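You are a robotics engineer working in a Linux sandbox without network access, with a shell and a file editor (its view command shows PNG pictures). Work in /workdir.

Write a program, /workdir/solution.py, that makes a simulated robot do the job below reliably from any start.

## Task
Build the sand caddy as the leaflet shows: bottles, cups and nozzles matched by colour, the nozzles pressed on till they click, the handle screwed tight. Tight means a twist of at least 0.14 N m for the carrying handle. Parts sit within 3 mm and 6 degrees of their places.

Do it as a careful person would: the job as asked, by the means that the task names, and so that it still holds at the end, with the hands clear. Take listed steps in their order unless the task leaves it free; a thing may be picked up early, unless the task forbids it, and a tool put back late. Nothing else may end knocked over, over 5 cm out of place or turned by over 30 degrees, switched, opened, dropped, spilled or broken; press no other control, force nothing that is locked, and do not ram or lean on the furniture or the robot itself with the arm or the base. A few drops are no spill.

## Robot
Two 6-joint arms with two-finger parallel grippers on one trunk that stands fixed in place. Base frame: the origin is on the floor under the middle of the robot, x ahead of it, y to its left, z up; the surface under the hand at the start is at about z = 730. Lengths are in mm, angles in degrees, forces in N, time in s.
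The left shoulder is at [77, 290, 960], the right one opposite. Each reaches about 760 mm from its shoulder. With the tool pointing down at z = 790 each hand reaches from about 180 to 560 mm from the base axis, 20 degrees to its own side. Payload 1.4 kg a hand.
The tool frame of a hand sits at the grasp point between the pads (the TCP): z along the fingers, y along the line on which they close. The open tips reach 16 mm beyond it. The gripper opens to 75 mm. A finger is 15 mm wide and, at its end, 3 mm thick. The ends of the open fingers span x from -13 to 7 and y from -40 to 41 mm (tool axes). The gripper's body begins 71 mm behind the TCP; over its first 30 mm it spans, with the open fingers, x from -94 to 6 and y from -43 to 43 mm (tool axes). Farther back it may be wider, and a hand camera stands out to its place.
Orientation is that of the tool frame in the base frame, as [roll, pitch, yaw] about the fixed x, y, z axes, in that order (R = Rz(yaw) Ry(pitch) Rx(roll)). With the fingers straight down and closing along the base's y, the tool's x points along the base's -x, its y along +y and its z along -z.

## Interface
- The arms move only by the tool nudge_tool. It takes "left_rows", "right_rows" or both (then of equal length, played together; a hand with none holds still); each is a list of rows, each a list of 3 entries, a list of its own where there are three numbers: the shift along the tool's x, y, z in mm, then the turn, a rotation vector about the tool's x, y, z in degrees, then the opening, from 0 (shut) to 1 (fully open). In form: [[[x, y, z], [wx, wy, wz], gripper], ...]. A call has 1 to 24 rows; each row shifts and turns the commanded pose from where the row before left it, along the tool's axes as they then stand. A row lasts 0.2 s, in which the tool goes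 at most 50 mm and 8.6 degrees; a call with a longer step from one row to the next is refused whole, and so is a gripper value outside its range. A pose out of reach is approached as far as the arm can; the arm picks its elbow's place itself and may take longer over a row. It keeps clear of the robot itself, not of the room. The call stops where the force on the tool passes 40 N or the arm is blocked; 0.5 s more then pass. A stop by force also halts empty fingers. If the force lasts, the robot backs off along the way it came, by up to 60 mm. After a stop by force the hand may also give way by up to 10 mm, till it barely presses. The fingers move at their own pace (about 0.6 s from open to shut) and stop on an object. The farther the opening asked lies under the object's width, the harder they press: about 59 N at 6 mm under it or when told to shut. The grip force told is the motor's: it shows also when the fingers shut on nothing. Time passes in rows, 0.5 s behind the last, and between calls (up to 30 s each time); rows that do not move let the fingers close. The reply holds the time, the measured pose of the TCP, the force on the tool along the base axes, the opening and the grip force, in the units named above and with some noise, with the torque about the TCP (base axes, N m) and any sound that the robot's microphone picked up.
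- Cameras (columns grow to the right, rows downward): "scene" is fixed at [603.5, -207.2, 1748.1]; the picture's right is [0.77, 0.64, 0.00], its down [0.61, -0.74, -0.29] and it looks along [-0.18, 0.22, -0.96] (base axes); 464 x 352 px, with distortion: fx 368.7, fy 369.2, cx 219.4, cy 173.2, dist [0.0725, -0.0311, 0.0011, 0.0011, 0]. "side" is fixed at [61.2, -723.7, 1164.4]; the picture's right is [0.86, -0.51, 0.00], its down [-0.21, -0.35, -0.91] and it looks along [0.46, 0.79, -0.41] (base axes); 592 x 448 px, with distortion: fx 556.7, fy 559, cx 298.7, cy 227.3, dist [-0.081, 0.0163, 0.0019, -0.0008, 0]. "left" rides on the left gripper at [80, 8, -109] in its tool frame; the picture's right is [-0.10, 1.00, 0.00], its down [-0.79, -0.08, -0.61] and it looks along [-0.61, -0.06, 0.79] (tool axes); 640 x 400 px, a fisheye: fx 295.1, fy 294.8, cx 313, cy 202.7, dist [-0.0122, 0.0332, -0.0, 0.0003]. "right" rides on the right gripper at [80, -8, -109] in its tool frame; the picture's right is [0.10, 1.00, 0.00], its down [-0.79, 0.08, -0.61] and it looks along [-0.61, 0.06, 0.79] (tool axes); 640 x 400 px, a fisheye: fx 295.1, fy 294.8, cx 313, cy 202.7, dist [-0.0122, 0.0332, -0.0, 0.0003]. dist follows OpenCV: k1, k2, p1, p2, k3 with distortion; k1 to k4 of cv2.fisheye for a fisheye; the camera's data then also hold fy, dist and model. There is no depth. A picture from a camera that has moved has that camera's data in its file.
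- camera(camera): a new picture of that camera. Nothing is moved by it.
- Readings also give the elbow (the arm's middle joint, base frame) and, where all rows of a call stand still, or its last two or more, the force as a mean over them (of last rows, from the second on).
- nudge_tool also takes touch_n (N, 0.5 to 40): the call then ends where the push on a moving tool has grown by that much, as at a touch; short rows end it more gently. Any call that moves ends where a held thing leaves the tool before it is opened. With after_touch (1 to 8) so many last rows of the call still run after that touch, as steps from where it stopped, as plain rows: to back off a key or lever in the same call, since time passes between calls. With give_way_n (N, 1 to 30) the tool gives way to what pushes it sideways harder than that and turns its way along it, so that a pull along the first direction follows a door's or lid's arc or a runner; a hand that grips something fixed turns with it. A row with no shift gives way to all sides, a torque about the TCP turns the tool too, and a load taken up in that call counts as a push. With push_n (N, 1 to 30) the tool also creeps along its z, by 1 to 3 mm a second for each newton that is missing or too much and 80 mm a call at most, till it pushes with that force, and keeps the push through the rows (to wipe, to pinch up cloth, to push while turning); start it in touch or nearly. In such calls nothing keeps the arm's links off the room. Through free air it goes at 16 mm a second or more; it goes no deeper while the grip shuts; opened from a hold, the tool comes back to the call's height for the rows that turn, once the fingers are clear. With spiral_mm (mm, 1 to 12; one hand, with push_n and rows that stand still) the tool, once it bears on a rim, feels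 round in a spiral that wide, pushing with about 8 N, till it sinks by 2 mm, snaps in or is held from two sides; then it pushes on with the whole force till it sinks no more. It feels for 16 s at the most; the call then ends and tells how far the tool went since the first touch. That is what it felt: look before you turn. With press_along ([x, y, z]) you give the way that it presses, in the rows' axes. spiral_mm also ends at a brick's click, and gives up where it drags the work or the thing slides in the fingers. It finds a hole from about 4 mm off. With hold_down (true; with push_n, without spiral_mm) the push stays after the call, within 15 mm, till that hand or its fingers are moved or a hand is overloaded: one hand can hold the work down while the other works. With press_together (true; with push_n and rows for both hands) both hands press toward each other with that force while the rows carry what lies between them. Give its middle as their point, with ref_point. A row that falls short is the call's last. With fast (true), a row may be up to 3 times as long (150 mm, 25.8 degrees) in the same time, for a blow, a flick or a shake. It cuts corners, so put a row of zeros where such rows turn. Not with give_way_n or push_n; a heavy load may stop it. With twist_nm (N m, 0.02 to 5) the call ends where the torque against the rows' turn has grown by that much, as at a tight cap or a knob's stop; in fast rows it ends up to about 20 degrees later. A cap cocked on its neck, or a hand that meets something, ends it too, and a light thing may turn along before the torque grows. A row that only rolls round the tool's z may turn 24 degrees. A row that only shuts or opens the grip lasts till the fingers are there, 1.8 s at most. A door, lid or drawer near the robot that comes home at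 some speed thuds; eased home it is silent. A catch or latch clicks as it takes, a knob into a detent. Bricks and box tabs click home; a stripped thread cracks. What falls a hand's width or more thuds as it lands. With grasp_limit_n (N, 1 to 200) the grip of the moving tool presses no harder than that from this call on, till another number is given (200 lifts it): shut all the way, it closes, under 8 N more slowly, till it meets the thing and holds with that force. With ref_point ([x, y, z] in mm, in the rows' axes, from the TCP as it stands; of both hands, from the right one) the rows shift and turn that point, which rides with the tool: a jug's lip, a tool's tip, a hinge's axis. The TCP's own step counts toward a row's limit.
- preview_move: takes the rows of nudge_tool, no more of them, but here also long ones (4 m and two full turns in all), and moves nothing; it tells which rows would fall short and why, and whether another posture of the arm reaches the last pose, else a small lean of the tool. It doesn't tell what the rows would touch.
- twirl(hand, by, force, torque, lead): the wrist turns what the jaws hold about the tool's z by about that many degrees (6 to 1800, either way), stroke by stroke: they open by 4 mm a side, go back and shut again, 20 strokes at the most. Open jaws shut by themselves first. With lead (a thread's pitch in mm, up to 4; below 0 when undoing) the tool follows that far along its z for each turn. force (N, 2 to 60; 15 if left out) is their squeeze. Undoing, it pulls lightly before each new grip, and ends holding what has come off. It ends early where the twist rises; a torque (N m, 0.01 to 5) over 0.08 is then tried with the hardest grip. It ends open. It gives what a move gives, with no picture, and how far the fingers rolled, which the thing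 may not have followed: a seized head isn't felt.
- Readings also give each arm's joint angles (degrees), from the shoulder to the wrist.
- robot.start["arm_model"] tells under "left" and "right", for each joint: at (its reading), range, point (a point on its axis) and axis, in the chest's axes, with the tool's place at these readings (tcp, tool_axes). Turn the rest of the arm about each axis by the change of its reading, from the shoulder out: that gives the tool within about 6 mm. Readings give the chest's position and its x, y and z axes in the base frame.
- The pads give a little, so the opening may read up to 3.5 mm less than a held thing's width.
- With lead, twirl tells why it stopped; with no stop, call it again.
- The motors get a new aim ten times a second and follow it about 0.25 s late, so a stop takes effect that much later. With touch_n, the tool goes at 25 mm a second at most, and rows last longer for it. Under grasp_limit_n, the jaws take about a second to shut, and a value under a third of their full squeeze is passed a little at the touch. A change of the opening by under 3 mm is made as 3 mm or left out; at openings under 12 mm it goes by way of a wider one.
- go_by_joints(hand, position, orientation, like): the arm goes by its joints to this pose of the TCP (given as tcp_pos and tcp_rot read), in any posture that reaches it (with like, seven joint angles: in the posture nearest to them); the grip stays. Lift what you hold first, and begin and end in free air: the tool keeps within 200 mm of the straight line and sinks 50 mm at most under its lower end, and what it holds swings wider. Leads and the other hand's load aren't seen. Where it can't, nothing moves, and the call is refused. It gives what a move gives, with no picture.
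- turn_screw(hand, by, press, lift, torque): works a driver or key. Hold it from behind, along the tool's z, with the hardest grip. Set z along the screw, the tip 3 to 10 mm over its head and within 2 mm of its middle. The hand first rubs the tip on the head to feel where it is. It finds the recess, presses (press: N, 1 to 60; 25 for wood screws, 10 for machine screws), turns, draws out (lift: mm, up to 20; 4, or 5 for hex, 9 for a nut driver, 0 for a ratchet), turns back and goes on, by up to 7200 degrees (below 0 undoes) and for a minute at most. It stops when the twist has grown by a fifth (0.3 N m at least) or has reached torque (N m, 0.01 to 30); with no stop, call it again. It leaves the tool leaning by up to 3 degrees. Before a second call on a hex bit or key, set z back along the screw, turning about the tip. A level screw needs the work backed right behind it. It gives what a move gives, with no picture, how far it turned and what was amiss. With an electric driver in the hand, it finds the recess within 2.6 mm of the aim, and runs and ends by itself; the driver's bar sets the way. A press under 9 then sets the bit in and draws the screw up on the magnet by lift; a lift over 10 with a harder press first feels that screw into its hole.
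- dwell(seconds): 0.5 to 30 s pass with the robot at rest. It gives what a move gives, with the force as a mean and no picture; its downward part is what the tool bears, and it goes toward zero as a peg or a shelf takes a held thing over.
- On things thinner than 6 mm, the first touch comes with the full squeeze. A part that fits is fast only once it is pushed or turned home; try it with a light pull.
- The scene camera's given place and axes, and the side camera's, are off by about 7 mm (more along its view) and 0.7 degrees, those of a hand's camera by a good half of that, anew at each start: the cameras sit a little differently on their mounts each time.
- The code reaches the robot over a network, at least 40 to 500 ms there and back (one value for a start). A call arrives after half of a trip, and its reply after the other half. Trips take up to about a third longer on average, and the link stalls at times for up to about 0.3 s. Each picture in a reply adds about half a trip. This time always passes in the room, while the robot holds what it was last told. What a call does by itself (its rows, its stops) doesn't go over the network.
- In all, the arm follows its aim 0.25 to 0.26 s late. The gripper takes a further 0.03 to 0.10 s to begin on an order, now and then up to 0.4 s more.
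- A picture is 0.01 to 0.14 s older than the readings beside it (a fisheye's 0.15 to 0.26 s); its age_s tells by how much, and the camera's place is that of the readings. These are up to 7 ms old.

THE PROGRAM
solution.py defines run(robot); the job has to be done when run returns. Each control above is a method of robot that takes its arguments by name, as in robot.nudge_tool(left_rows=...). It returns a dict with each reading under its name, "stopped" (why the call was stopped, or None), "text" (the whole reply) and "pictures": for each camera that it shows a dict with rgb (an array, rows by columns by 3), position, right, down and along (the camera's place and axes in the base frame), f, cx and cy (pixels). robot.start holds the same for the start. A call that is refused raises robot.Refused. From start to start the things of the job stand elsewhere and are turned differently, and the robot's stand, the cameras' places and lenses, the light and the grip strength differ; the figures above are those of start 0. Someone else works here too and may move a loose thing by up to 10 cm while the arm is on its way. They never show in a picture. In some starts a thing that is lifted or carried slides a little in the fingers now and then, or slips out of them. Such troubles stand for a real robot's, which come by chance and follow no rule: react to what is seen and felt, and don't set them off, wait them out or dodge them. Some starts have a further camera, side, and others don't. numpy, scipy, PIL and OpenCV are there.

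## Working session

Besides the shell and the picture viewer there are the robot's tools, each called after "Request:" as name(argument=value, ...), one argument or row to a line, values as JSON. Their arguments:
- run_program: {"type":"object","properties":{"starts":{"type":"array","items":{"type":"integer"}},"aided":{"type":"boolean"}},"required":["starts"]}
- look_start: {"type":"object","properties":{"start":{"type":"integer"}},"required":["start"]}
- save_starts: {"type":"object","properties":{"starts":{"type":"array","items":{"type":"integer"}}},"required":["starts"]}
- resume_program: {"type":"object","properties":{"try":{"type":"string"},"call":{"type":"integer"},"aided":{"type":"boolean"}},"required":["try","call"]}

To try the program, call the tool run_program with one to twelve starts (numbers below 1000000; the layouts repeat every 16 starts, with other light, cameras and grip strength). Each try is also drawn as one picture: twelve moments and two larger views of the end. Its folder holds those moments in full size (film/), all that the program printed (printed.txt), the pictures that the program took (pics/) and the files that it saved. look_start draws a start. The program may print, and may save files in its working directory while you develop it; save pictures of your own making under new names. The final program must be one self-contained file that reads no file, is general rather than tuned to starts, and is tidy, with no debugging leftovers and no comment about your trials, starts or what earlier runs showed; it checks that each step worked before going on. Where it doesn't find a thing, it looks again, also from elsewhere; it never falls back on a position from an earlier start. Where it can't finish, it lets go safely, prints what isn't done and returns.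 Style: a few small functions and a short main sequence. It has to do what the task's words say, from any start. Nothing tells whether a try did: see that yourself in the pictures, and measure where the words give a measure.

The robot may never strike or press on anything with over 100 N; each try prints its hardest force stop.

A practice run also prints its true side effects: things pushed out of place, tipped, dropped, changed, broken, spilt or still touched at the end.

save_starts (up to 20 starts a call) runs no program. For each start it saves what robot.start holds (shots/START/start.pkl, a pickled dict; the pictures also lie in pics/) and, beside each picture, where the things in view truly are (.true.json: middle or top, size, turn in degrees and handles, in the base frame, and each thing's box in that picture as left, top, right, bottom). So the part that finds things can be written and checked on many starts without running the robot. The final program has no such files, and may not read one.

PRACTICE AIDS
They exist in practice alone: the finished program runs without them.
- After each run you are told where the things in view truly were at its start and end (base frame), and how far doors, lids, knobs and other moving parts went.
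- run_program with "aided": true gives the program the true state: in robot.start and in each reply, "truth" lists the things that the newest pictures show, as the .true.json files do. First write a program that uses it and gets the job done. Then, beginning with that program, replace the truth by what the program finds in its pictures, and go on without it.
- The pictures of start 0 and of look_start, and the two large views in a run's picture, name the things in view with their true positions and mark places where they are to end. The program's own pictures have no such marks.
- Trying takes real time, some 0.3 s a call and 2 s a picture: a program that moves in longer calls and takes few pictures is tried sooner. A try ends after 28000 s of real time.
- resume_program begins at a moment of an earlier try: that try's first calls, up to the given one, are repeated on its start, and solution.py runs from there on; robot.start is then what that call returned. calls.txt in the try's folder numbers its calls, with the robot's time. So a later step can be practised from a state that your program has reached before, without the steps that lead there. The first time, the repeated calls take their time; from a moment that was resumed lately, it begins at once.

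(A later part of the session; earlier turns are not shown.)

```bash
cd /workdir && cat core.py | sed -n 1,520p
```

```text
"""Build the sand caddy: bottles into their cups, nozzles onto the bottles, the handle onto the stud.

Every part is a turned shape whose outline is fitted to the hand cameras' pictures. The same fits
calibrate the arms, whose true poses differ from their readings. Lengths are in mm, angles in degrees.
"""
from contextlib import suppress

import cv2
import numpy as np
from numpy.linalg import inv, norm
from scipy.ndimage import gaussian_filter1d
from scipy.spatial.transform import Rotation

COLOURS = ["red", "yellow", "green", "blue", "purple"]  # the cups, anticlockwise
TABLE = 730.0
CUP_RING, CUP_FLOOR, CUP_RIM = 56.0, 14.0, 31.4
STUD_TOP, COLLAR_TOP, COLLAR_WIDTH, THREAD = 34.0, 20.0, 22.0, 4.0
SHOULDER, BOTTLE_TOP, HANDLE_TOP = 68.2, 77.0, 157.0
UP = np.array([0.0, 0.0, 1.0])


class Failure(Exception):
    """A step that could not be done."""


# ---------------------------------------------------------------- rigid motions

def pose(turn=(0, 0, 0), at=(0, 0, 0)):
    """A 4x4 pose from a rotation (vector or matrix) and a place."""
    turn = np.asarray(turn, float)
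    result = np.eye(4)
    result[:3, :3] = turn if turn.ndim == 2 else cv2.Rodrigues(np.radians(turn))[0]
    result[:3, 3] = at
    return result


def step(change):
    """The pose of a shift and a rotation vector, given as six numbers."""
    return pose(change[3:], change[:3])


def change(motion):
    """The six numbers of a pose: the reverse of step."""
    return np.r_[motion[:3, 3], Rotation.from_matrix(motion[:3, :3]).as_rotvec(degrees=True)]


def apply(motion, points):
    return np.asarray(points, float) @ motion[:3, :3].T + motion[:3, 3]


def shifted(start, by):
    return pose(at=by) @ start


def between(start, goal, part):
    return start @ step(change(inv(start) @ goal) * part)


def lean_of(upright):
    """How far a pose's z axis is from the vertical."""
    return np.degrees(np.arccos(np.clip(upright[2, 2], -1, 1)))


def pointing(heading, tilt, at=(0, 0, 0)):
    """A tool pose whose fingers point down, tilted forward along the heading."""
    return pose((0, 0, heading), at) @ pose((0, 180 - tilt, 0))


def heading_of(tool):
    return np.degrees(np.arctan2(-tool[0, 1], tool[1, 1]))


def block(low, high, spacing=16):
    """A grid of points that fills a box."""
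    axes = [np.linspace(a, b, int((b - a) / spacing) + 2) for a, b in zip(low, high)]
    return np.stack(np.meshgrid(*axes), -1).reshape(-1, 3)


# ---------------------------------------------------------------- the parts

class Lathe:
    """A turned surface, from profile points (radius, height, paint of the face that starts there)."""

    def __init__(self, *profile):
        self.points = np.array([point[:2] for point in profile], float)
        self.paints = np.array([point[2] for point in profile[:-1]], "U12")
        self.start, self.run = self.points[:-1], np.diff(self.points, axis=0)
        self.run[self.run[:, 1] == 0, 1] = 0.01
        self.middle = UP * (self.points[:, 1].min() + self.points[:, 1].max()) / 2
        self.reach = norm(self.points - self.middle[1:], axis=1).max()

    def hit(self, eye, rays):
        """For each ray, the distance (in ray lengths) to the surface and the paint there."""
        slope = np.where(np.abs(rays[:, 2:]) < 1e-6, 1e-6, rays[:, 2:])
        near, span = (self.start[:, 1] - eye[2]) / slope, self.run[:, 1] / slope
        p, q = eye[:2] + near[..., None] * rays[:, None, :2], span[..., None] * rays[:, None, :2]
        a = (q * q).sum(2) - self.run[:, 0] ** 2
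        b = (p * q).sum(2) - self.start[:, 0] * self.run[:, 0]
        c = (p * p).sum(2) - self.start[:, 0] ** 2
        with np.errstate(all="ignore"):
            root = np.sqrt(b * b - a * c)
            along = np.stack([(root - b) / a, (-root - b) / a])
            depth = near + along * span
            depth = np.where((along >= 0) & (along <= 1) & (depth > 0), depth, np.inf).min(0)
        return depth.min(1), self.paints[depth.argmin(1)]

    def lines(self, eye, spacing):
        """Points and tangents on every line that may show as an edge from the eye."""
        points, tangents = [], []
        facing = np.arctan2(eye[1], eye[0])
        for radius, height in self.points[self.points[:, 0] > 0]:
            angle = facing + np.linspace(0, 2 * np.pi, int(2 * np.pi * radius / spacing) + 4, endpoint=False)
            points.append(np.c_[radius * np.cos(angle), radius * np.sin(angle), np.full(len(angle), height)])
            tangents.append(np.c_[-np.sin(angle), np.cos(angle), 0 * angle])
        for (radius, height), (widen, rise) in zip(self.start, self.run):
            count = int(abs(rise) / spacing * norm(eye[:2]) / norm(eye - UP * height))
            cosine = (radius + widen / rise * (eye[2] - height)) / (norm(eye[:2]) + 1e-9)
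            if count and abs(cosine) < 1:
                for angle in facing + np.arccos(cosine) * np.array([-1, 1]):
                    out = np.array([np.cos(angle), np.sin(angle), 0])
                    line = widen * out + rise * UP
                    points.append(radius * out + height * UP + np.outer((np.arange(count) + 0.5) / count, line))
                    tangents.append(np.tile(line / norm(line), (count, 1)))
        return np.vstack(points), np.vstack(tangents)


class Thing:
    """A part of the caddy. Its place is relative to its carrier: a hand, another part or (None) the room."""

    def __init__(self, kind, colour, surfaces, lying=None):
        self.kind, self.surfaces, self.profile = kind, surfaces, surfaces[0][0].points
        self.colour, self.name = colour, f"{colour} {kind}" if colour in COLOURS else kind
        self.paint = f"{colour} sand" if kind == "bottle" else colour
        self.radius, self.height = self.profile.max(0)
        self.width = COLLAR_WIDTH if kind == "foot" else 2 * self.radius  # where the fingers take it
        self.lying, self.upset = lying, False  # its lean when it lies, and whether it may have fallen over
        self.carrier, self.place, self.berth = None, None, None  # a berth is a point on the table where it is worked on
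        self.base, self.home, self.entry = None, None, None  # what it goes on, its place there, how deep it goes on

    @property
    def pose(self):
        return self.place if self.carrier is None else self.carrier.pose @ self.place

    @property
    def middle(self):
        return apply(self.pose, UP * self.height / 2)

    @property
    def seat(self):
        return (self.base.pose @ self.home)[:3, 3]

    @property
    def is_on(self):
        return self.base is not None and self.carrier is self.base

    def put(self, where, carrier=None):
        self.carrier, self.place = carrier, where if carrier is None else inv(carrier.pose) @ where

    def stances(self, headings):
        """The leans and headings in which it has to be looked for."""
        return [(0, 0)] + [(self.lying, heading) for heading in headings if self.upset]

    def resting(self, point, lean=0, heading=0, floor=TABLE + 3):
        """Its pose when it touches the floor with its middle over a point, leaning along a heading."""
        turn = pose((0, 0, heading)) @ pose((0, lean, 0))
        lowest = (self.profile @ [-abs(turn[2, 0]), turn[2, 2]]).min()
        return shifted(turn, (*(point[:2] - turn[:2, 2] * self.height / 2), floor - lowest))


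def cup_place(colour):
    """The middle of a cup's floor on the foot."""
    angle = np.radians(72 * COLOURS.index(colour))
    return pose(at=(CUP_RING * np.cos(angle), CUP_RING * np.sin(angle), CUP_FLOOR))


def make_foot():
    rim = CUP_RIM - CUP_FLOOR
    cups = [(Lathe((21.05, 0, c), (21.05, rim, c), (17.75, rim, c), (17.75, 0, c)), cup_place(c)) for c in COLOURS]
    disc = Lathe((85, 0, "plain"), (85, CUP_FLOOR, "plain"), (11, CUP_FLOOR, "plain"), (11, COLLAR_TOP, "plain"),
                 (4, COLLAR_TOP, "plain"), (4, STUD_TOP, "plain"), (0, STUD_TOP, ""))
    return Thing("foot", None, [(disc, pose()), *cups])


def make_bottle(c):
    sand = f"{c} sand"
    shape = Lathe((0, 0, sand), (15.5, 0, sand), (16.4, 1, sand), (16.4, 59.6, "white"), (17, 63, "white"), (13, SHOULDER, "white"),
                  (9, SHOULDER, "white"), (9, 75, "white"), (7, BOTTLE_TOP, "white"), (0, BOTTLE_TOP, ""))
    return Thing("bottle", c, [(shape, pose())], 90)


def make_nozzle(c):
    shape = Lathe((0, 0, c), (12.3, 0, c), (12.3, 11.7, c), (11, 13.2, c), (5.95, 13.2, c), (2.1, 31, c), (0, 31, ""))
    return Thing("nozzle", c, [(shape, pose())], 90)


def make_handle():
    shape = Lathe((0, 0, "plain"), (11, 0, "plain"), (11, 14, "plain"), (10.5, 14, "wood"), (7.4, 29, "wood"), (7.4, 121, "wood"),
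                  (11, 129, "wood"), (17, 133, "wood"), (17, 152, "wood"), (12, HANDLE_TOP, "wood"), (0, HANDLE_TOP, ""))
    return Thing("handle", "wood", [(shape, pose())], 87.4)


def make_parts():
    """The foot, and the parts that go on it in the leaflet's order."""
    foot, handle = make_foot(), make_handle()
    bottles, nozzles = [make_bottle(c) for c in COLOURS[::-1]], [make_nozzle(c) for c in COLOURS[::-1]]
    for bottle, nozzle in zip(bottles, nozzles):
        bottle.base, bottle.home, bottle.entry = foot, cup_place(bottle.colour), CUP_RIM - CUP_FLOOR
        nozzle.base, nozzle.home, nozzle.entry = bottle, pose(at=UP * SHOULDER), BOTTLE_TOP - SHOULDER
    handle.base, handle.home, handle.entry = foot, pose(at=UP * COLLAR_TOP), STUD_TOP - COLLAR_TOP
    return foot, bottles, nozzles, handle


# ---------------------------------------------------------------- pictures

# paint: its direction in the plane of log(red / green) and log(blue / green), the tolerance, the least strength
PAINTS = {"red": (0, 22, 0.3), "yellow": (-82, 11, 0.5), "green": (-140, 29, 0.25), "blue": (120, 24, 0.22),
          "purple": (62, 24, 0.25), "wood": (-57, 18, 0.25), "red sand": (-3, 22, 0.2), "yellow sand": (-79, 12, 0.3),
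          "green sand": (-138, 26, 0.16), "blue sand": (107, 24, 0.13), "purple sand": (58, 20, 0.15)}
# a finger's outline in tool axes (y counts from its pad): down the outer side, round the tip, up the pad's far edge
FINGER = np.array([[8.39, 22.18, -54.76], [8.0, 8.73, -21.36], [7.75, 6.21, -14.6], [7.26, 2.62, 7.92], [7.6, 1.26, 12.3],
                   [4.9, 0, 15.02], [-5.29, 0, 15.23], [-17.5, 0, 1.72], [-32.47, 0, -22.28], [-49.64, 0, -47.31]])


def chroma(rgb):
    logs = np.log(np.maximum(rgb, 0) + 6)
    return logs[..., 0] - logs[..., 1], logs[..., 2] - logs[..., 1]


def likeness(rgb, paint):
    """How much colours look like a paint, from 0 to 1."""
    red, blue = chroma(rgb)
    hue, tolerance, strength = PAINTS[paint]
    off = (np.degrees(np.arctan2(blue, red)) - hue + 180) % 360 - 180
    return np.clip(2 - 1.2 * np.abs(off) / tolerance, 0, 1) * np.clip(2 * np.hypot(red, blue) / strength - 1, 0, 1)


def bounds(inner, outer, paint):
    """How much the colours on the two sides of an edge look like the border of a paint, from 0 to 1."""
    inside, outside = (red + 1j * blue for red, blue in (chroma(inner), chroma(outer)))
    if paint == "finger":
        return np.clip((105 - inner.max(2)) / 25, 0, 1) * (outer.sum(2) > 1.2 * inner.sum(2))
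    if paint == "wood":
        return likeness(inner, paint)
    if paint == "white":
        return np.clip(2.5 - abs(inside) / 0.07, 0, 1) * np.clip(0.5 + abs(outside) / 0.3, 0, 1)
    if paint.endswith("sand"):  # a bottle's glossy wall takes on some of the colour behind it
        hue, _, strength = PAINTS[paint]
        pure = 2.4 * strength * np.exp(1j * np.radians(hue))
        share = (inside - outside) * np.conj(pure - outside) / (abs(pure - outside) + 0.05) / abs(pure)
        tinted = np.clip(8 * (inside / pure).real, 0, 1) * np.clip(4 - 4 * (outside / pure).real, 0, 1)
        return tinted * np.clip(5 * share.real - 0.5, 0, 1) * np.clip(3 - abs(np.angle(share, deg=True)) / 15, 0, 1)
    as_strong = np.clip(2 * abs(outside) / (abs(inside) + 1e-6) - 0.6, 0, 1)
    return likeness(inner, paint) * (1 - 0.9 * likeness(outer, paint) * as_strong)


def balanced(rgb):
    """The picture without its colour cast, judged by its grey things."""
    sample = cv2.GaussianBlur(rgb, (0, 0), 1.5)[::3, ::3].reshape(-1, 3)
    tints = np.stack(chroma(sample[(sample.max(1) > 30) & (sample.max(1) < 245)]), 1)
    cast = np.zeros(2)
    for window in (0.2, 0.14, 0.1, 0.07, 0.07):
        grey = tints[norm(tints - cast, axis=1) < window]
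        cast = grey.mean(0) if len(grey) else cast
    return rgb / np.exp([cast[0], 0, cast[1]]).astype(np.float32)


class Picture:
    """A hand camera's picture. Points and rays are in the camera's frame."""

    def __init__(self, data):
        self.rgb = balanced(np.asarray(data["rgb"], np.float32))
        self.focal, self.centre = np.array([data["f"], data["fy"]]), np.array([data["cx"], data["cy"]])
        self.lens = np.array(data["dist"], float)
        self.clear = np.zeros(self.rgb.shape[:2], np.uint8)
        cv2.circle(self.clear, tuple(int(c) for c in self.centre), int(1.12 * self.focal[0]), 1, -1)
        self.clear[:4] = self.clear[-4:] = self.clear[:, :4] = self.clear[:, -4:] = 0

    def pixels(self, points):
        out = np.maximum(norm(points[..., :2], axis=-1), 1e-9)
        angle = np.arctan2(out, points[..., 2])
        bent = angle * np.polyval([*self.lens[::-1], 1], angle * angle)
        return points[..., :2] * (bent / out)[..., None] * self.focal + self.centre

    def ray(self, pixel):
        flat = (np.asarray(pixel) - self.centre) / self.focal
        angles = np.linspace(0, 1.5, 300)
        angle = np.interp(norm(flat), angles * np.polyval([*self.lens[::-1], 1], angles ** 2), angles)
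        return np.r_[flat / (norm(flat) + 1e-9) * np.sin(angle), np.cos(angle)]

    def sample(self, pixels, image=None):
        """The picture's (or another layer's) values at a grid of pixels."""
        pixels = pixels.astype(np.float32)
        return cv2.remap(self.rgb if image is None else image, pixels[..., 0], pixels[..., 1], cv2.INTER_LINEAR)

    def shows(self, pixels):
        return self.sample(pixels[None], self.clear)[0] > 0 if len(pixels) else np.zeros(0, bool)

    def hide_gripper(self, tool, opening):
        body = [[8, y, -60] for y in (-70, -35, 0, 35, 70)] + [[30, y, -110] for y in (70, 0, -70)]
        finger = np.vstack([[8, 32, -64], FINGER, [-85, 0, -62], [8, 0, -75]]) + [0, opening / 2, 0]
        for corners in (np.array(body), finger, finger * [1, -1, 1]):
            shape = self.pixels(apply(tool, corners)).round().astype(np.int32)
            cv2.fillPoly(self.clear, [shape], 0)
            cv2.polylines(self.clear, [shape], True, 0, 5)

    def blobs(self, paint):
        """The middles and areas of the patches of a paint, largest first."""
        mask = (likeness(cv2.GaussianBlur(self.rgb, (0, 0), 1), paint) > 0.7).astype(np.uint8) & self.clear
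        _, _, stats, middles = cv2.connectedComponentsWithStats(mask)
        found = sorted(zip(middles[1:], stats[1:, cv2.CC_STAT_AREA]), key=lambda blob: -blob[1])
        return [blob for blob in found if blob[1] >= 15]

    def edges(self, pixels, normals, paints, reach):
        """How far along each normal the edge of its paint lies, and how clear that edge is (0 to 1)."""
        offsets = np.arange(-round(reach) - 4, round(reach) + 4.01, 0.5)
        line = pixels[:, None] + offsets[:, None] * normals[:, None]
        across = normals[:, None, ::-1] * [1, -1]
        colours = sum(self.sample(line + side * across) for side in (-1, 0, 1)) / 3
        vivid = colours - 0.6 * colours.mean(2, keepdims=True)
        slope = 2 * norm(gaussian_filter1d(vivid, 1.6, axis=1, order=1, mode="nearest"), axis=2)
        smooth = gaussian_filter1d(colours, 1.5, axis=1, mode="nearest")
        inner, outer = smooth[:, 4:-12], smooth[:, 13:-3]
        fitting = np.zeros(inner.shape[:2])
        for paint in set(paints):
            fitting[paints == paint] = bounds(inner[paints == paint], outer[paints == paint], paint)
        before, here, after, offsets = slope[:, 7:-9], slope[:, 8:-8], slope[:, 9:-7], offsets[8:-8]
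        score = np.sqrt(here) * fitting * (here >= before) * (here > after) * (1 - 0.4 * (offsets / reach) ** 2)
        best = np.arange(len(score)), score.argmax(1)
        finer = 0.25 * (before - after)[best] / np.minimum((before - 2 * here + after)[best], -1e-6)
        found = (score[best] > 0) & (fitting[best] > 0.4) & (here[best] > 2.5)
        return np.where(found, offsets[best[1]] + finer, 0), found * np.clip(here[best] / 8, 0, 1)


def sand_colour(picture, bottle):
    """The colour of the sand in a bottle at a pose, allowing for the ground that its wall mirrors; None if hidden."""
    eye, tints = inv(bottle)[:3, 3], []
    for radius, heights, arc in ((16.4, (53, 55, 57), 0.8), (32, (0,), 1.8)):
        angles = np.arctan2(eye[1], eye[0]) + np.linspace(-arc, arc, 11)
        pixels = picture.pixels(apply(bottle, [(radius * np.cos(a), radius * np.sin(a), z) for a in angles for z in heights]))
        if picture.shows(pixels).mean() < 0.4:
            return None
        tints.append(complex(*chroma(np.median(picture.sample(pixels[None])[0, picture.shows(pixels)], axis=0))))
    return max(COLOURS, key=lambda c: ((tints[0] - 0.4 * tints[1]) * np.exp(-1j * np.radians(PAINTS[f"{c} sand"][0]))).real)


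def cast(scene, rays):
    """What rays from the camera meet in a scene {thing: pose}: its number in the scene, the paint and the depth."""
    who, paints, depths = np.full(len(rays), -1), np.full(len(rays), "", "U12"), np.full(len(rays), np.inf)
    for number, (thing, where) in enumerate(scene.items()):
        for lathe, offset in thing.surfaces:
            near = np.flatnonzero(norm(np.cross(rays, apply(where @ offset, lathe.middle)), axis=1)
                                  < lathe.reach * norm(rays, axis=1))
            if len(near):
                back = inv(where @ offset)
                depth, paint = lathe.hit(back[:3, 3], rays[near] @ back[:3, :3].T)
                first = depth < depths[near]
                who[near[first]], paints[near[first]], depths[near[first]] = number, paint[first], depth[first]
    return who, paints, depths


def outline(picture, scene, thing):
    """The visible borders of a thing's paints: points (in its frame), their pixels' outward normals, the paints."""
    where, number = scene[thing], list(scene).index(thing)
    points, tangents = [], []
    for lathe, offset in thing.surfaces:
        if set(lathe.paints) != {"plain"}:
            on, along = lathe.lines(inv(where @ offset)[:3, 3], np.clip(norm(where[:3, 3]) / 110, 1.2, 4))
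            points.append(apply(offset, on))
            tangents.append(along @ (where @ offset)[:3, :3].T)
    points, tangents = np.vstack(points), np.vstack(tangents)
    seen = apply(where, points)
    side = np.cross(seen, tangents)
    side /= norm(side, axis=1, keepdims=True) + 1e-9
    (who_a, paint_a, depth_a), (who_b, paint_b, depth_b) = cast(scene, seen - 0.03 * side), cast(scene, seen + 0.03 * side)
    own_a = (who_a == number) & (paint_a != "plain") & (np.abs(depth_a - 1) < 0.03)
    own_b = (who_b == number) & (paint_b != "plain") & (np.abs(depth_b - 1) < 0.03)
    own_a &= ~(own_b & (paint_a == "white"))
    pixels = picture.pixels(seen)
    normals = (picture.pixels(seen + 0.1 * tangents) - pixels)[:, ::-1] * [1, -1]
    normals /= norm(normals, axis=1, keepdims=True) + 1e-12
    outward = ((picture.pixels(seen + 0.1 * side) - pixels) * normals).sum(1) * np.where(own_a, 1, -1)
    differ = paint_a.astype("U3") != paint_b.astype("U3")  # a cup and the sand of its colour look too much alike
    keep = differ & (own_a | own_b) & picture.shows(pixels)
    return points[keep], (normals * np.sign(outward)[:, None])[keep], np.where(own_a, paint_a, paint_b)[keep]


def fit(picture, borders, locate, mean, covariance, reaches):
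    """Find the unknowns that lay borders on the picture's edges.

    borders(x) lists groups of (points, normals, paints); locate(x) gives each group's pose in the camera's frame.
    Returns the unknowns, their covariance and, for each group, how many points show and how many lie on an edge.
    """
    x, prior = mean.copy(), inv(covariance)
    for reach in reaches:
        groups = borders(x)
        normals, paints = np.vstack([group[1] for group in groups]), np.concatenate([group[2] for group in groups])
        if not len(paints):
            return mean, covariance, [(0, 0)] * len(groups)

        def pixels(at):
            return picture.pixels(np.vstack([apply(where, group[0]) for where, group in zip(locate(at), groups)]))

        here = pixels(x)
        offsets, clarity = picture.edges(here, normals, paints, reach)
        slopes = np.array([((pixels(x + 0.01 * unit) - here) * normals).sum(1) / 0.01 for unit in np.eye(len(x))]).T
        move = np.zeros(len(x))
        for scale in reach * np.array([1, 0.5, 0.3, 0.3]):
            weights = clarity / (1 + ((slopes @ move - offsets) / scale) ** 2) ** 2 / (1.5 * scale) ** 2
            information = slopes.T @ (slopes * weights[:, None]) + prior
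            move = np.linalg.solve(information, slopes.T @ (weights * offsets) + prior @ (mean - x))
        x = x + move
    on_edge = (clarity > 0) & (np.abs(slopes @ move - offsets) < 1.1)
    parts = np.split(on_edge, np.cumsum([len(group[0]) for group in groups])[:-1])
    return x, inv(information), [(len(part), int(part.sum())) for part in parts]


def find_mount(picture, mount, opening):
    """The camera's true pose in the tool's frame, from the fingers' outline in its picture."""
    ends = FINGER + [0, opening / 2, 0]
    points = np.linspace(ends[:-1], ends[1:], 15)[1::2].reshape(-1, 3)
    tangents = np.tile(np.diff(ends, axis=0), (7, 1))
    points, tangents = np.vstack([points, points * [1, -1, 1]]), np.vstack([tangents, tangents * [-1, 1, -1]])

    def locate(x):
        return [inv(mount @ step(x))]

    def borders(x):
        seen, further = (picture.pixels(apply(locate(x)[0], points + part * tangents)) for part in (0, 0.01))
        normals = (further - seen)[:, ::-1] * [-1, 1]
        return [(points, normals / norm(normals, axis=1, keepdims=True), np.full(len(points), "finger"))]

    spread = np.diag(np.square([2, 2, 5, 0.3, 0.3, 0.3]))
    x, _, [(shown, matched)] = fit(picture, borders, locate, np.zeros(6), spread, (22, 16, 12, 8, 5, 3, 2, 2))
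    return mount @ step(x), matched / shown


# ---------------------------------------------------------------- the arms

JOINTS = [0, 1, 3, 4, 5, 6]
FRICTION = np.array([0.27, 0.8, 0.65, 0.5, 0.45, 0.38])  # how far a moving joint trails its command
STIFFNESS = np.radians([80, 80, 80, 11, 11, 11])  # N m for a degree of trailing
PLAY = np.array([0.15, 0, 0, 0, 0.08, 0.08])  # how far a link trails its motor
# an arm's unknown errors: its base's pose, its joints' zeros, its sag, its hand's pose, and the hand's passing error
BASE, ZEROS, SAG, HAND, PASSING = slice(0, 6), slice(6, 12), slice(12, 15), slice(15, 21), slice(21, 27)
ERROR_SPREAD = np.array([15, 15, 4, 0.6, 0.8, 3, 0.1, 0.8, 0.8, 3, 2, 1.5, 0.3, 0.2, 0.3,
                         0.7, 0.5, 0.7, 0.2, 0.25, 0.2, 0.4, 0.5, 0.4, 0.1, 0.1, 0.1])
GIVE = 0.15  # mm that the hand gives, unread, for a newton
ELBOW_BEND = 38  # the least bend at which the elbow still steers well
STAND_FRONT, STAND_TOP, BASE_RADIUS = 168, 900, 70  # the hand has to stay before or above the robot's stand, off its base
TRAYS_FRONT, TRAYS_TOP = 345, TABLE + 19  # and, but for its fingers, before or above the trays
# the hand's rails, motor, camera and camera boom
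HAND_BULK = np.vstack([block((-94, -75, -95), (8, 75, -62)), block((-90, -45, -240), (0, 45, -95), 25),
                       block((62, -26, -128), (98, 26, -92)), block((0, -10, -130), (62, 10, -110))])


class Arm:
    """One arm: its kinematics, its calibration against the pictures, and its moves."""

    def __init__(self, robot, side, things):
        self.robot, self.side, self.things = robot, side, things
        start, model = robot.start, robot.start["arm_model"][side]
        chest = pose(Rotation.from_matrix(np.transpose(start["chest axes"])).as_matrix(), start["chest position"])
        self.zero, self.limits = np.array(model["at"])[JOINTS], np.array(model["range"])[JOINTS]
        self.points = apply(chest, model["point"])[JOINTS]
        self.axes = np.array(model["axis"])[JOINTS] @ chest[:3, :3].T
        self.axes /= norm(self.axes, axis=1, keepdims=True)
        self.home = chest @ pose(Rotation.from_matrix(np.transpose(model["tool_axes"])).as_matrix(), model["tcp"])
        self.base = self.points[0]
        self.errors, self.doubt = np.zeros(len(ERROR_SPREAD)), np.diag(ERROR_SPREAD ** 2)
        self.motors = self.links = self.zero
        self.trim, self.clicked, self.other, self.views_taken = np.zeros(6), False, None, 0
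        self.outermost = 330  # how far out on its side the table is known to be free
        self.read(start)
        self.command, self.grip = self.motors, 1.0
        camera = start["pictures"][side]
        axes = Rotation.from_matrix(np.transpose([camera["right"], camera["down"], camera["along"]])).as_matrix()
        self.mount = inv(self.chain(self.motors)[0]) @ pose(axes, camera["position"])

    def chain(self, angles):
        """The tool's pose at these joint angles, with each joint's axis and point."""
        link, axes, points = np.eye(4), [], []
        for axis, point, angle in zip(self.axes, self.points, angles - self.zero):
            axes.append(link[:3, :3] @ axis)
            points.append(apply(link, point))
            turn = pose(axis * angle)
            turn[:3, 3] = point - turn[:3, :3] @ point
            link = link @ turn
        return link @ self.home, np.array(axes), np.array(points)

    def jacobian(self, angles):
        """The tool's shift (mm) and turn for a radian of each joint."""
        tool, axes, points = self.chain(angles)
        return np.vstack([np.cross(axes, tool[:3, 3] - points).T, axes.T])

    def true(self, links, errors=None):
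        """Where the hand truly is when its links are at these angles."""
        errors = self.errors if errors is None else errors
        upper, fore, wrist = np.radians(np.cumsum(links[1:4]))
        sag = np.r_[0, errors[SAG] * [np.sin(upper), np.sin(fore), np.sin(wrist)], 0, 0]
        stand = pose(errors[BASE][3:], self.base + errors[BASE][:3]) @ pose(at=-self.base)
        return stand @ self.chain(links + errors[ZEROS] + sag)[0] @ step(errors[HAND] + errors[PASSING])

    @property
    def pose(self):
        return self.true(self.links)

    @property
    def load(self):
        return next((thing for thing in self.things if thing.carrier is self), None)

    def grips(self, thing):
        return abs(self.opening - thing.width) < 5

    def solve(self, goal, near=None, model=None):
        """The joint angles that put the hand at a pose."""
        angles, weights = self.links if near is None else near, np.array([1, 1, 1, 200, 200, 200])
        for _ in range(30):
            tool = (model or self.true)(angles)
            miss = np.r_[goal[:3, 3] - tool[:3, 3], np.radians(change(goal @ inv(tool))[3:])] * weights
            if np.abs(miss).max() < 0.02:
```

```bash
cd /workdir && cat core.py | sed -n 520,1000p
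```

```text
            if np.abs(miss).max() < 0.02:
                return angles
            slopes = self.jacobian(angles) * weights[:, None]
            turn = np.degrees(np.linalg.solve(slopes.T @ slopes + 20 * np.eye(6), slopes.T @ miss))
            angles = np.clip(angles + turn * min(1, 25 / np.abs(turn).max()), *self.limits.T)
        raise Failure(f"the {self.side} hand can't reach {goal[:3, 3].round()}")

    def reaches(self, goal):
        """Whether the hand can work at a pose: with travel left in its joints, and clear of its stand and the trays."""
        try:
            angles = self.solve(goal)
        except Failure:
            return False
        if angles[2] < ELBOW_BEND or np.abs(self.limits - angles[:, None]).min() < 2:
            return False
        (x, _, z), read = apply(goal, HAND_BULK).T, apply(self.chain(angles)[0], HAND_BULK)
        off_stand = (read[:, 0] > STAND_FRONT) | (read[:, 2] > STAND_TOP)
        off_base = norm((read - self.base)[:, :2], axis=1) > BASE_RADIUS
        return (off_stand & off_base & (z > np.where(x > TRAYS_FRONT, TRAYS_TOP, TABLE + 4))).all()

    def may_go(self, *goals):
        """Ask the robot whether it would go through some poses."""
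        tools = [self.chain(angles)[0] for angles in (self.command, *map(self.solve, goals))]
        rows = [change(inv(here) @ there).tolist() for here, there in zip(tools, tools[1:])]
        reply = self.robot.preview_move(**{f"{self.side}_rows": [[row[:3], row[3:], self.grip] for row in rows]})
        return "fall short" not in reply["text"]

    def read(self, reply):
        side = self.side
        tool = pose(Rotation.from_euler("xyz", reply[f"{side}_tcp_rot"], degrees=True).as_matrix(), reply[f"{side}_tcp_pos"])
        self.motors = np.array(reply[f"{side}_joint angles"])[JOINTS]
        with suppress(Failure):  # the tool's pose is told more finely than the angles
            self.motors = self.solve(tool, self.motors, lambda angles: self.chain(angles)[0])
        self.links = np.clip(self.links, self.motors - PLAY, self.motors + PLAY)
        self.opening, self.squeeze = reply[f"{side}_opening"], reply[f"{side}_grasp_force"]
        self.force, self.torque = np.array(reply[f"{side}_wrist_force"]), np.array(reply[f"{side}_torque"])
        self.clicked |= "snap" in reply["text"] or "click" in reply["text"]

    def send(self, commands, rest=2, **options):
        """Play joint commands, one a row, and then rest for some rows. Tells whether they ran without a stop."""
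        tools, rows = [self.chain(angles)[0] for angles in [self.command, *commands]], []
        gripped = self.load and self.grips(self.load)
        for here, there in zip(tools, tools[1:]):
            whole = change(inv(here) @ there)
            count = int(max(norm(whole[:3]) / 48, norm(whole[3:]) / 8.4)) + 1
            for index in range(count):
                row = change(inv(between(here, there, index / count)) @ between(here, there, (index + 1) / count))
                rows.append([row[:3].tolist(), row[3:].tolist(), self.grip])
        rows += [[[0, 0, 0], [0, 0, 0], self.grip]] * rest
        for first in range(0, len(rows), 24):
            reply = self.robot.nudge_tool(**{f"{self.side}_rows": rows[first:first + 24]}, **options)
            self.read(reply)
            stopped = reply["stopped"] or "out of reach" in reply["text"]
            if stopped:
                self.anchor()
                break
        else:
            self.command = commands[-1] if commands else self.command
        if gripped and not self.grips(self.load):
            raise Failure(f"the {self.load.name} has slipped")
        return not stopped

    def anchor(self):
        """Command the pose that the arm is in: that takes all push out of it, and makes its command known."""
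        tool, self.command = self.chain(self.motors)[0], self.motors
        angles = Rotation.from_matrix(tool[:3, :3]).as_euler("xyz", degrees=True)
        with suppress(self.robot.Refused):
            self.read(self.robot.go_by_joints(hand=self.side, position=tool[:3, 3].tolist(), orientation=angles.tolist()))

    def follow(self, path, rest=2, **options):
        """Take the hand through true poses, one a row, each joint led by as much as its friction holds it back."""
        links, commands = self.links, []
        lead = np.clip(self.command - links - self.trim, -1.5 * FRICTION - PLAY, 1.5 * FRICTION + PLAY)
        for goal in path:
            ahead = self.solve(goal, links)
            lead = lead + (np.sign(ahead - links) * (FRICTION + PLAY) - lead) * (1 - np.exp(-np.abs(ahead - links) / 0.7))
            self.trim = self.trim * np.exp(-norm(ahead - links) / 25)
            commands.append(ahead + lead + self.trim)
            links = ahead
        return self.send(commands, rest, **options)

    def lead_for(self, force, point):
        """How far the command must lead the joints to press with a force at a point (in the tool's frame)."""
        here = apply(self.pose, point)
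        slopes = np.array([apply(self.true(self.links + 0.1 * unit), point) - here for unit in np.eye(6)]) / np.radians(0.1)
        return slopes @ force / 1000 / STIFFNESS

    def glide(self, *goals, pace=30, rest=2, **options):
        """Move in straight lines through true poses, at so many mm a row."""
        path = [self.pose]
        for goal in goals:
            start, whole = path[-1], change(inv(path[-1]) @ goal)
            count = int(max(norm(whole[:3]) / pace, norm(whole[3:]) / 6.5)) + 1
            path += [between(start, goal, (index + 1) / count) for index in range(count)]
        return self.follow(path[1:], rest, **options)

    def settle(self, goal, point=(0, 0, 0), within=1.5):
        """Correct till a point (in the tool's frame) is that near to where the goal pose has it, trimming joints that hang."""
        for _ in range(4):
            if norm((apply(self.pose, point) - apply(goal, point)) * [1, 1, 0.6]) > within:
                before = self.solve(goal) - self.links
                self.glide(goal, pace=12, rest=1)
                miss = self.solve(goal) - self.links
                self.trim = self.trim + np.clip(0.5 * miss, -0.4, 0.4) * (miss * before > 0.6 * before ** 2)

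    def set_opening(self, width, **options):
        self.grip = float(np.clip(width / 75, 0, 1))
        self.send([], rest=2, **options)

    def picture(self):
        """A picture from the hand's camera, once the arm has come to rest."""
        for _ in range(5):
            before = self.pose
            self.send([], rest=1)
            if norm(change(inv(before) @ self.pose)) < 1:
                break
        picture = Picture(self.robot.camera(camera=self.side)["pictures"][self.side])
        picture.hide_gripper(inv(self.mount), self.opening)
        return picture

    def bearing(self, point):
        return np.degrees(np.arctan2(point[1] - self.base[1], point[0] - self.base[0]))

    def within_reach(self, goal):
        """The pose, moved toward the arm's base, up, or away from the base as far as it has to be."""
        inward = (self.base - goal[:3, 3]) * [1, 1, 0]
        for distance in range(0, 200, 8):
            for way in (inward / norm(inward), UP, -inward / norm(inward)):
                if self.reaches(shifted(goal, way * distance)):
                    return shifted(goal, way * distance)
        raise Failure(f"the {self.side} hand can't get near {goal[:3, 3].round()}")

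    def calibrate_mount(self):
        for attempt in range(3):
            picture = Picture((self.robot.camera(camera=self.side) if attempt else self.robot.start)["pictures"][self.side])
            mount, match = find_mount(picture, self.mount, self.opening)
            if match > 0.6:
                self.mount = mount
                return
            self.glide(shifted(self.pose, (-15, 0, 15)))
        raise Failure(f"the {self.side} camera doesn't show its fingers")


# ---------------------------------------------------------------- seeing where things are

# how far a thing may be from where it is thought to be: shifts and turns (a carried thing's in its own axes)
STILL = (0, 0, 0, 0, 0, 0)
RESTING, LYING = (2, 2, 0.5, 0, 0, 0), (2, 2, 1, 1, 1, 4)
ROUGH, LYING_ROUGH, PROPPED = (12, 12, 2, 0, 0, 0), (12, 12, 2, 3, 3, 20), (10, 10, 8, 12, 12, 12)
FOOT_RESTING, FOOT_ROUGH = (1.5, 1.5, 0, 0, 0, 1), (12, 12, 0, 0, 0, 8)
SEATED, HELD, SLID = (0.8, 0.8, 0, 0, 0, 0), (2, 0.5, 1, 1, 2, 0), (5, 1, 5, 2, 8, 0)
# what counts as seen: the least number of border points, and the share of them that has to lie on edges
SEEN = {"foot": (100, 0.55), "bottle": (55, 0.42), "nozzle": (25, 0.6), "handle": (70, 0.55)}
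NEAR, FAR = (6, 4, 2.5, 2), (16, 11, 7, 4, 2.5, 2)  # how many pixels an edge is sought from its border, round by round
NEAR_EDGE = 170  # where the table begins


class Sighting:
    """One picture fitted with the arm's errors and the places of some things ({thing: spread}) as unknowns.

    The first of these things is the one sought; with a guess, the fit takes it from that place.
    """

    def __init__(self, arm, picture, loose, reaches=NEAR, guess=None):
        self.arm, self.sought = arm, next(iter(loose))
        self.loose = {thing: np.flatnonzero(spread) for thing, spread in loose.items()}
        self.before = {thing: thing.place for thing in arm.things if thing.place is not None}
        if guess is not None:
            self.before[self.sought] = guess
        spreads = np.concatenate([np.array(spread, float)[self.loose[thing]] for thing, spread in loose.items()])
        mean = np.r_[arm.errors, 0 * spreads]
        covariance = np.diag(np.r_[0 * arm.errors, spreads ** 2])
        covariance[:len(arm.errors), :len(arm.errors)] = arm.doubt
        mean[PASSING] = covariance[PASSING] = covariance[:, PASSING] = 0
        covariance[PASSING, PASSING] = np.diag(ERROR_SPREAD[PASSING] ** 2)

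        def borders(x):
            scene = dict(zip(self.before, self.in_camera(x, self.before)))
            return [outline(picture, scene, thing) for thing in loose]

        self.x, self.covariance, counts = fit(picture, borders, lambda x: self.in_camera(x, loose), mean, covariance, reaches)
        self.match = {thing: matched / max(shown, SEEN[thing.kind][0]) for thing, (shown, matched) in zip(loose, counts)}
        if guess is not None and self.sought.kind == "bottle" and self.sought.carrier is None:
            self.match[self.sought] *= sand_colour(picture, *self.in_camera(self.x, [self.sought])) == self.sought.colour
        self.score, self.support = self.match[self.sought], counts[0][1]

    def places(self, x):
        places, first = dict(self.before), len(self.arm.errors)
        for thing, free in self.loose.items():
            move = np.zeros(6)
            move[free] = x[first:first + len(free)]
            middle = places[thing] @ pose(at=UP * thing.height / 2)
            axes = middle if thing.carrier else pose(at=middle[:3, 3])
            places[thing], first = axes @ step(move) @ inv(axes) @ places[thing], first + len(free)
        return places

    def in_camera(self, x, things):
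        hand, places = self.arm.true(self.arm.links, x[:len(self.arm.errors)]), self.places(x)

        def where(thing):
            if not isinstance(thing, Thing):
                return hand if thing is self.arm else pose() if thing is None else thing.pose
            return where(thing.carrier) @ places[thing]

        back = inv(hand @ self.arm.mount)
        return [back @ where(thing) for thing in things]

    def sees(self, thing):
        return self.match[thing] > SEEN[thing.kind][1]

    def accept(self):
        """Take over the fit if it shows the thing sought. Tells whether it does."""
        if self.sees(self.sought):
            count, places = len(self.arm.errors), self.places(self.x)
            for thing in self.loose:
                thing.place = places[thing]
            self.arm.errors, self.arm.doubt = self.x[:count], self.covariance[:count, :count]
        return self.sees(self.sought)


def best_of(sightings):
    return max(sightings, key=lambda sighting: sighting.score)


def look(arm, loose, reaches=NEAR):
    return Sighting(arm, arm.picture(), loose, reaches).accept()


def on_plane(arm, picture, pixel, height):
    """Where a pixel's ray meets a level plane; None if that is not on the table's reachable part."""
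    camera = arm.pose @ arm.mount
    ray = camera[:3, :3] @ picture.ray(pixel)
    if ray[2] > -0.1:
        return None
    point = camera[:3, 3] + ray * (height - camera[2, 3]) / ray[2]
    return point if NEAR_EDGE < point[0] < 680 else None


def guess_foot(arm, picture, height):
    """The foot's pose from the ring of coloured patches at a height above the table, or None."""
    spots = {colour: [point[:2] for point in (on_plane(arm, picture, middle, TABLE + height) for middle, _ in picture.blobs(colour)[:8])
                      if point is not None] for colour in COLOURS}
    cups = {colour: complex(*cup_place(colour)[:2, 3]) for colour in COLOURS}
    spots = [(cups[colour], complex(*spot)) for colour in COLOURS for spot in spots[colour]]
    best = []
    for cup_a, spot_a in spots:
        for cup_b, spot_b in spots:
            if cup_a != cup_b and abs(abs(spot_b - spot_a) / abs(cup_b - cup_a) - 1) < 0.2:
                turn = (spot_b - spot_a) / (cup_b - cup_a)
                agree = [(cup, spot) for cup, spot in spots if abs(spot_a + (cup - cup_a) * turn - spot) < 17]
                best = max(best, agree, key=lambda pairs: len({cup for cup, _ in pairs}))
    if len({cup for cup, _ in best}) < 4:
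        return None
    cups, spots = np.array(best).T
    turn = np.angle(np.vdot(cups - cups.mean(), spots - spots.mean()))
    middle = spots.mean() - cups.mean() * np.exp(1j * turn)
    return pose((0, 0, np.degrees(turn)), (middle.real, middle.imag, TABLE))


def far_limit(lean):
    """How far ahead the hands can take a thing that stands, or one that lies."""
    return 570 if lean else 610


def colour_patches(arm, picture, thing, floor=TABLE + 3):
    """Poses in which a thing may stand on a floor or, if it is upset, lie there: judged by the patches of its colour."""
    poses = []
    for middle, _ in picture.blobs(thing.paint)[:8]:
        for lean, heading in thing.stances(range(0, 360, 30)):
            point = on_plane(arm, picture, middle, floor - 3 + (thing.radius if lean else 0.4 * thing.height))
            if point is not None and point[0] < far_limit(lean) and norm(point - arm.pose[:3, 3]) < 400:
                rest = thing.resting(point, lean, heading, floor)
                poses.append(shifted(rest, rest[:3, 2] * [1, 1, 0] * thing.height / 6))  # its colour is near its bottom
    return poses


def shaft_edges(arm, picture, handle):
    """Poses in which the handle may stand or, if it is upset, lie: judged by the contrast along both its sides."""
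    back, heights, found = inv(arm.pose @ arm.mount), np.linspace(20, 145, 10)[:, None], []
    radii = np.interp(heights, handle.profile[:, 1], handle.profile[:, 0])
    grid = block((NEAR_EDGE, -300, 0), (far_limit(0), 300, 0), 4)[::2] + arm.pose[:3, 3] * [0, 1, 0]
    for lean, heading in handle.stances(range(0, 360, 7)):
        rest, points = handle.resting(np.zeros(2), lean, heading), grid[grid[:, 0] < far_limit(lean)]
        middles = apply(back, points[:, None] + apply(rest, heights * UP)).astype(np.float32)
        across = np.cross(middles, (back @ rest)[:3, 2].astype(np.float32))
        across /= norm(across, axis=2, keepdims=True)
        score = 1
        for side in (-1, 1):
            inner, outer = (picture.pixels(middles + np.float32(side * (radii + by)) * across) for by in (-3, 3))
            shown = picture.sample(inner, picture.clear) & picture.sample(outer, picture.clear)
            inner, outer = picture.sample(inner), picture.sample(outer)
            score = score * (np.minimum(norm(inner - outer, axis=2), 30) * likeness(inner, "wood") * shown).mean(1)
        for _ in range(3):
            found.append((score.max(), shifted(rest, points[score.argmax()])))
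            score = score * (norm(points - points[score.argmax()], axis=1) > 25)
    return [guess for _, guess in found[:3] + sorted(found[3:], key=lambda pair: -pair[0])[:10]]


def lies(place):
    return lean_of(place) > 45


def over(other, thing, place):
    return norm((other.middle - apply(place, UP * thing.height / 2))[:2]) < other.radius


def rough_sightings(arm, picture, thing, guesses):
    return [Sighting(arm, picture, {thing: LYING_ROUGH if lies(guess) else ROUGH}, FAR, guess) for guess in guesses]


def odd_sightings(arm, picture, thing, plain):
    """Fits of a fallen thing in or on what it goes on, or propped up. Being unlikely, they need more points to count."""
    on_top = [thing.base.pose @ thing.home, *colour_patches(arm, picture, thing, thing.seat[2] + thing.entry)]
    odd = rough_sightings(arm, picture, thing, [guess for guess in on_top if over(thing.base, thing, guess)])
    for sighting in plain[:1] + sorted(plain[1:] + odd, key=lambda sighting: -sighting.score)[:3]:
        place = sighting.places(sighting.x)[thing]
        if lies(place) or over(thing.base, thing, place):
            odd.append(Sighting(arm, picture, {thing: PROPPED}, FAR, place))
    for sighting in odd:
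        sighting.match[thing] *= sighting.support / (sighting.support + 0.2 * SEEN[thing.kind][0])
        sighting.score = sighting.match[thing]
    return odd


def spot(arm, picture, thing, thorough=False):
    """Place a loose thing by a picture: where it was, or else anywhere. Tells whether it shows.

    A lying thing can have a standing one's outline, so a thorough look weighs all poses, the known one favoured.
    """
    sightings = []
    if thing.place is not None:
        sightings.append(Sighting(arm, picture, {thing: LYING if lies(thing.place) else RESTING}, FAR))
        if sightings[0].sees(thing):
            sightings[0].score += 0.1
            if not thorough or sightings[0].score > 1:
                return sightings[0].accept()
    others = [other for other in arm.things if other is not thing and other.place is not None]
    guesses = (shaft_edges if thing.kind == "handle" else colour_patches)(arm, picture, thing)
    sightings += rough_sightings(arm, picture, thing, [at for at in guesses if not any(over(other, thing, at) for other in others)])
    if thorough and thing.base in others:
        sightings += odd_sightings(arm, picture, thing, sightings)
    return bool(sightings) and best_of(sightings).accept()


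def survey(arm, wanted):
    """Place the wanted things, and the other loose parts in view, by a new picture. Returns the ones that show."""
    picture, back = arm.picture(), inv(arm.pose @ arm.mount)
    loose = [thing for thing in arm.things if thing.base and thing.carrier is None]
    in_view = [thing for thing in loose if thing.place is not None and thing not in wanted
               and picture.shows(picture.pixels(apply(back, [thing.middle])))[0] and norm(apply(back, thing.middle)) < 400]
    return [thing for thing in [*wanted, *in_view] if spot(arm, picture, thing, thing.upset and thing in wanted)]


# ---------------------------------------------------------------- moving among the things

BLADE = np.linspace(FINGER, np.roll(FINGER, 1, axis=0), 4).reshape(-1, 3)
GRIP_HEIGHT = {"bottle": 58, "nozzle": 21, "handle": 146}  # where the grasp point goes, above a standing thing's bottom
PINCHED = {"bottle": 54, "nozzle": 6, "handle": 143}  # where along its axis the pads take it
CAUGHT = {"bottle": 86, "nozzle": 33, "handle": 168}  # where the grasp point is when the fingertips just hold its top
LIFT = {"bottle": (90, 85), "nozzle": (40, 45), "handle": (25, 105)}  # the room needed above where it stood and its seat
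RIGHTING = {"bottle": 14, "nozzle": 38, "handle": 0}  # a lean from which it falls back onto its bottom
VIEWS = np.array([(540, 310), (330, 330), (520, 130), (330, 130), (430, 360), (430, 220)])  # points on an arm's side
SLACK = 18  # how much wider than a thing the fingers open
SIDE_ROOM = 190  # how far the hand may go out beyond the outermost part


def clearance(arm, tool, opening, ignored=None, ground=0):
    """How far the hand at a pose, with its load, stays from the other things and from a ground level."""
    blade = BLADE + [0, opening / 2, 0]
    points = [HAND_BULK, blade, blade * [1, -1, 1]]
    if arm.load:
        half = 0.8 * arm.load.radius
        points.append(apply(arm.load.place, block((-half, -half, 0), (half, half, arm.load.height))))
    points = apply(tool, np.vstack(points))
    least = points[:, 2].min() - ground
    for thing in arm.things:
        if thing.place is not None and thing.carrier is not arm and thing is not ignored:
            local = apply(inv(thing.pose), points)
            gaps = np.c_[norm(local[:, :2], axis=1) - thing.radius, np.maximum(local[:, 2] - thing.height, -local[:, 2])]
            least = min(least, (norm(np.maximum(gaps, 0), axis=1) + np.minimum(gaps.max(1), 0)).min())
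    return least


def cross_over(arm, goal, floor):
    """Go up, across and down to a pose, as low as the things on the way allow, but not under the floor."""
    start, first = arm.pose, None
    with suppress(Failure):
        for height in max(start[2, 3], goal[2, 3], floor) + np.arange(0, 260, 15):
            first, last = (arm.solve(arm.within_reach(shifted(end, UP * (height - end[2, 3])))) for end in (start, goal))
            gaps = [clearance(arm, arm.true(angles), arm.opening, ground=TRAYS_TOP) for angles in np.linspace(first, last, 25)]
            if min(gaps) >= min(20, gaps[0] - 2, gaps[-1] - 2) > 5:
                break
    if first is None:
        first, last = arm.links, arm.solve(arm.within_reach(goal))
    count = int(max(norm((arm.true(last) - arm.true(first))[:3, 3]) / 26, np.abs(last - first).max() / 4.5)) + 1
    eased = (1 - np.cos(np.linspace(0, np.pi, count + 1))) / 2
    if not arm.glide(*[arm.true(first + (last - first) * part) for part in eased], goal, pace=44):
        raise Failure(f"the {arm.side} hand was stopped on its way")


def park(arm):
    berth = pointing(0, 10, (300, 1.1 * arm.base[1], TABLE + 240))
    if norm(change(inv(berth) @ arm.pose)) > 30:
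        cross_over(arm, berth, TABLE + 240)


def travel(arm, goal, floor=TABLE):
    """Go to a pose, with the other arm out of the way."""
    park(arm.other)
    cross_over(arm, goal, floor)


def view(arm, point, height, tilt=15, turn=0):
    """A hand pose at a height above the table from which the camera looks at a point just beyond the fingertips."""
    tool = pointing(arm.bearing(point) + turn, tilt, (*point[:2], TABLE + height))
    return arm.within_reach(shifted(tool, tool[:3, 0] * [1, 1, 0] * 0.35 * height))


def search(arm, *wanted):
    """Look over the table from one place after another, the arm's own side first, till some things are found."""
    for looker in (arm, arm.other, arm, arm.other):
        for _ in VIEWS:
            point = VIEWS[looker.views_taken % len(VIEWS)] * [1, np.sign(looker.base[1])]
            looker.views_taken += 1
            travel(looker, view(looker, point, 225, 5, -looker.bearing(point)), TABLE + 225)
            found = survey(looker, wanted)
            wanted = [thing for thing in wanted if thing not in found]
            if not wanted:
                return
        for thing in wanted:
            thing.upset = True
    raise Failure(f"the {wanted[0].name} is nowhere to be seen")


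def clearest(arm, options, thing, rise, ignored=None):
    """Of (cost, pose) options for handling a thing, the best one to come down to: clear of others and within reach."""
    side, wall = np.sign(arm.base[1]), arm.outermost + SIDE_ROOM

    def worth(option):
        cost, tool = option
        gaps = [clearance(arm, shifted(tool, UP * up), thing.width + SLACK, ignored) for up in (0, 25, 50)]
        return min(18, wall - (side * apply(tool, HAND_BULK)[:, 1]).max(), *gaps) - cost

    for _, tool in sorted(options, key=worth, reverse=True):
        way_down = [shifted(tool, UP * up) for up in (rise, rise / 2, 0)]
        if all(map(arm.reaches, way_down)) and arm.may_go(*way_down):
            return tool
    raise Failure(f"the {arm.side} hand finds no way to reach with the {thing.name}")


def standing_grasps(arm, thing):
    """Grasps with their costs, which are high where the thing could not be put on its seat that way."""
    def placeable(tilt):
        over = thing.seat + UP * GRIP_HEIGHT[thing.kind]
        above = pose((0, 0, arm.bearing(over)))[:3, :3] @ (8, 0, LIFT[thing.kind][1])  # with some reach to spare
        tools = (pointing(arm.bearing(over) + turn, tilt, over) for turn in (0, 60, -60, 100, -100))
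        return any(arm.reaches(tool) and arm.reaches(shifted(tool, above)) for tool in tools)

    point = apply(thing.pose, UP * GRIP_HEIGHT[thing.kind])
    costs = {tilt: 0.3 * abs(tilt - 12) + (0 if placeable(tilt) else 20) for tilt in (-28, -20, -12, -5, 3, 12, 18, 24, 30, 36)}
    return [(cost + 0.05 * abs(turn), pointing(arm.bearing(point) + turn, tilt, point))
            for tilt, cost in costs.items() for turn in range(-80, 81, 20)]


def lying_grasps(thing):
    """Grasps across a lying thing with their costs, which are low where the hand has little to turn to stand it up."""
    point, (x, y, _) = apply(thing.pose, UP * PINCHED[thing.kind]), thing.pose[:3, 2]
    options = []
    for heading, way in ((np.degrees(np.arctan2(y, x)), -1), (np.degrees(np.arctan2(-y, -x)), 1)):
        for tilt in range(-32, 45, 4):
            for askew in (0, 15, -15, 30, -30):
                tool = pointing(heading + askew, tilt, point) @ pose(at=(0, 0, thing.radius - 21))
                options.append((0.2 * (44 - way * tilt + abs(askew)), tool))
    return options


def grip(arm, thing, grasp):
    """Go to a grasp and shut the fingers, which centres the thing between them. Tells whether they hold it."""
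    arm.glide(grasp, pace=10)
    arm.settle(grasp, within=1.4)
    arm.set_opening(0)
```

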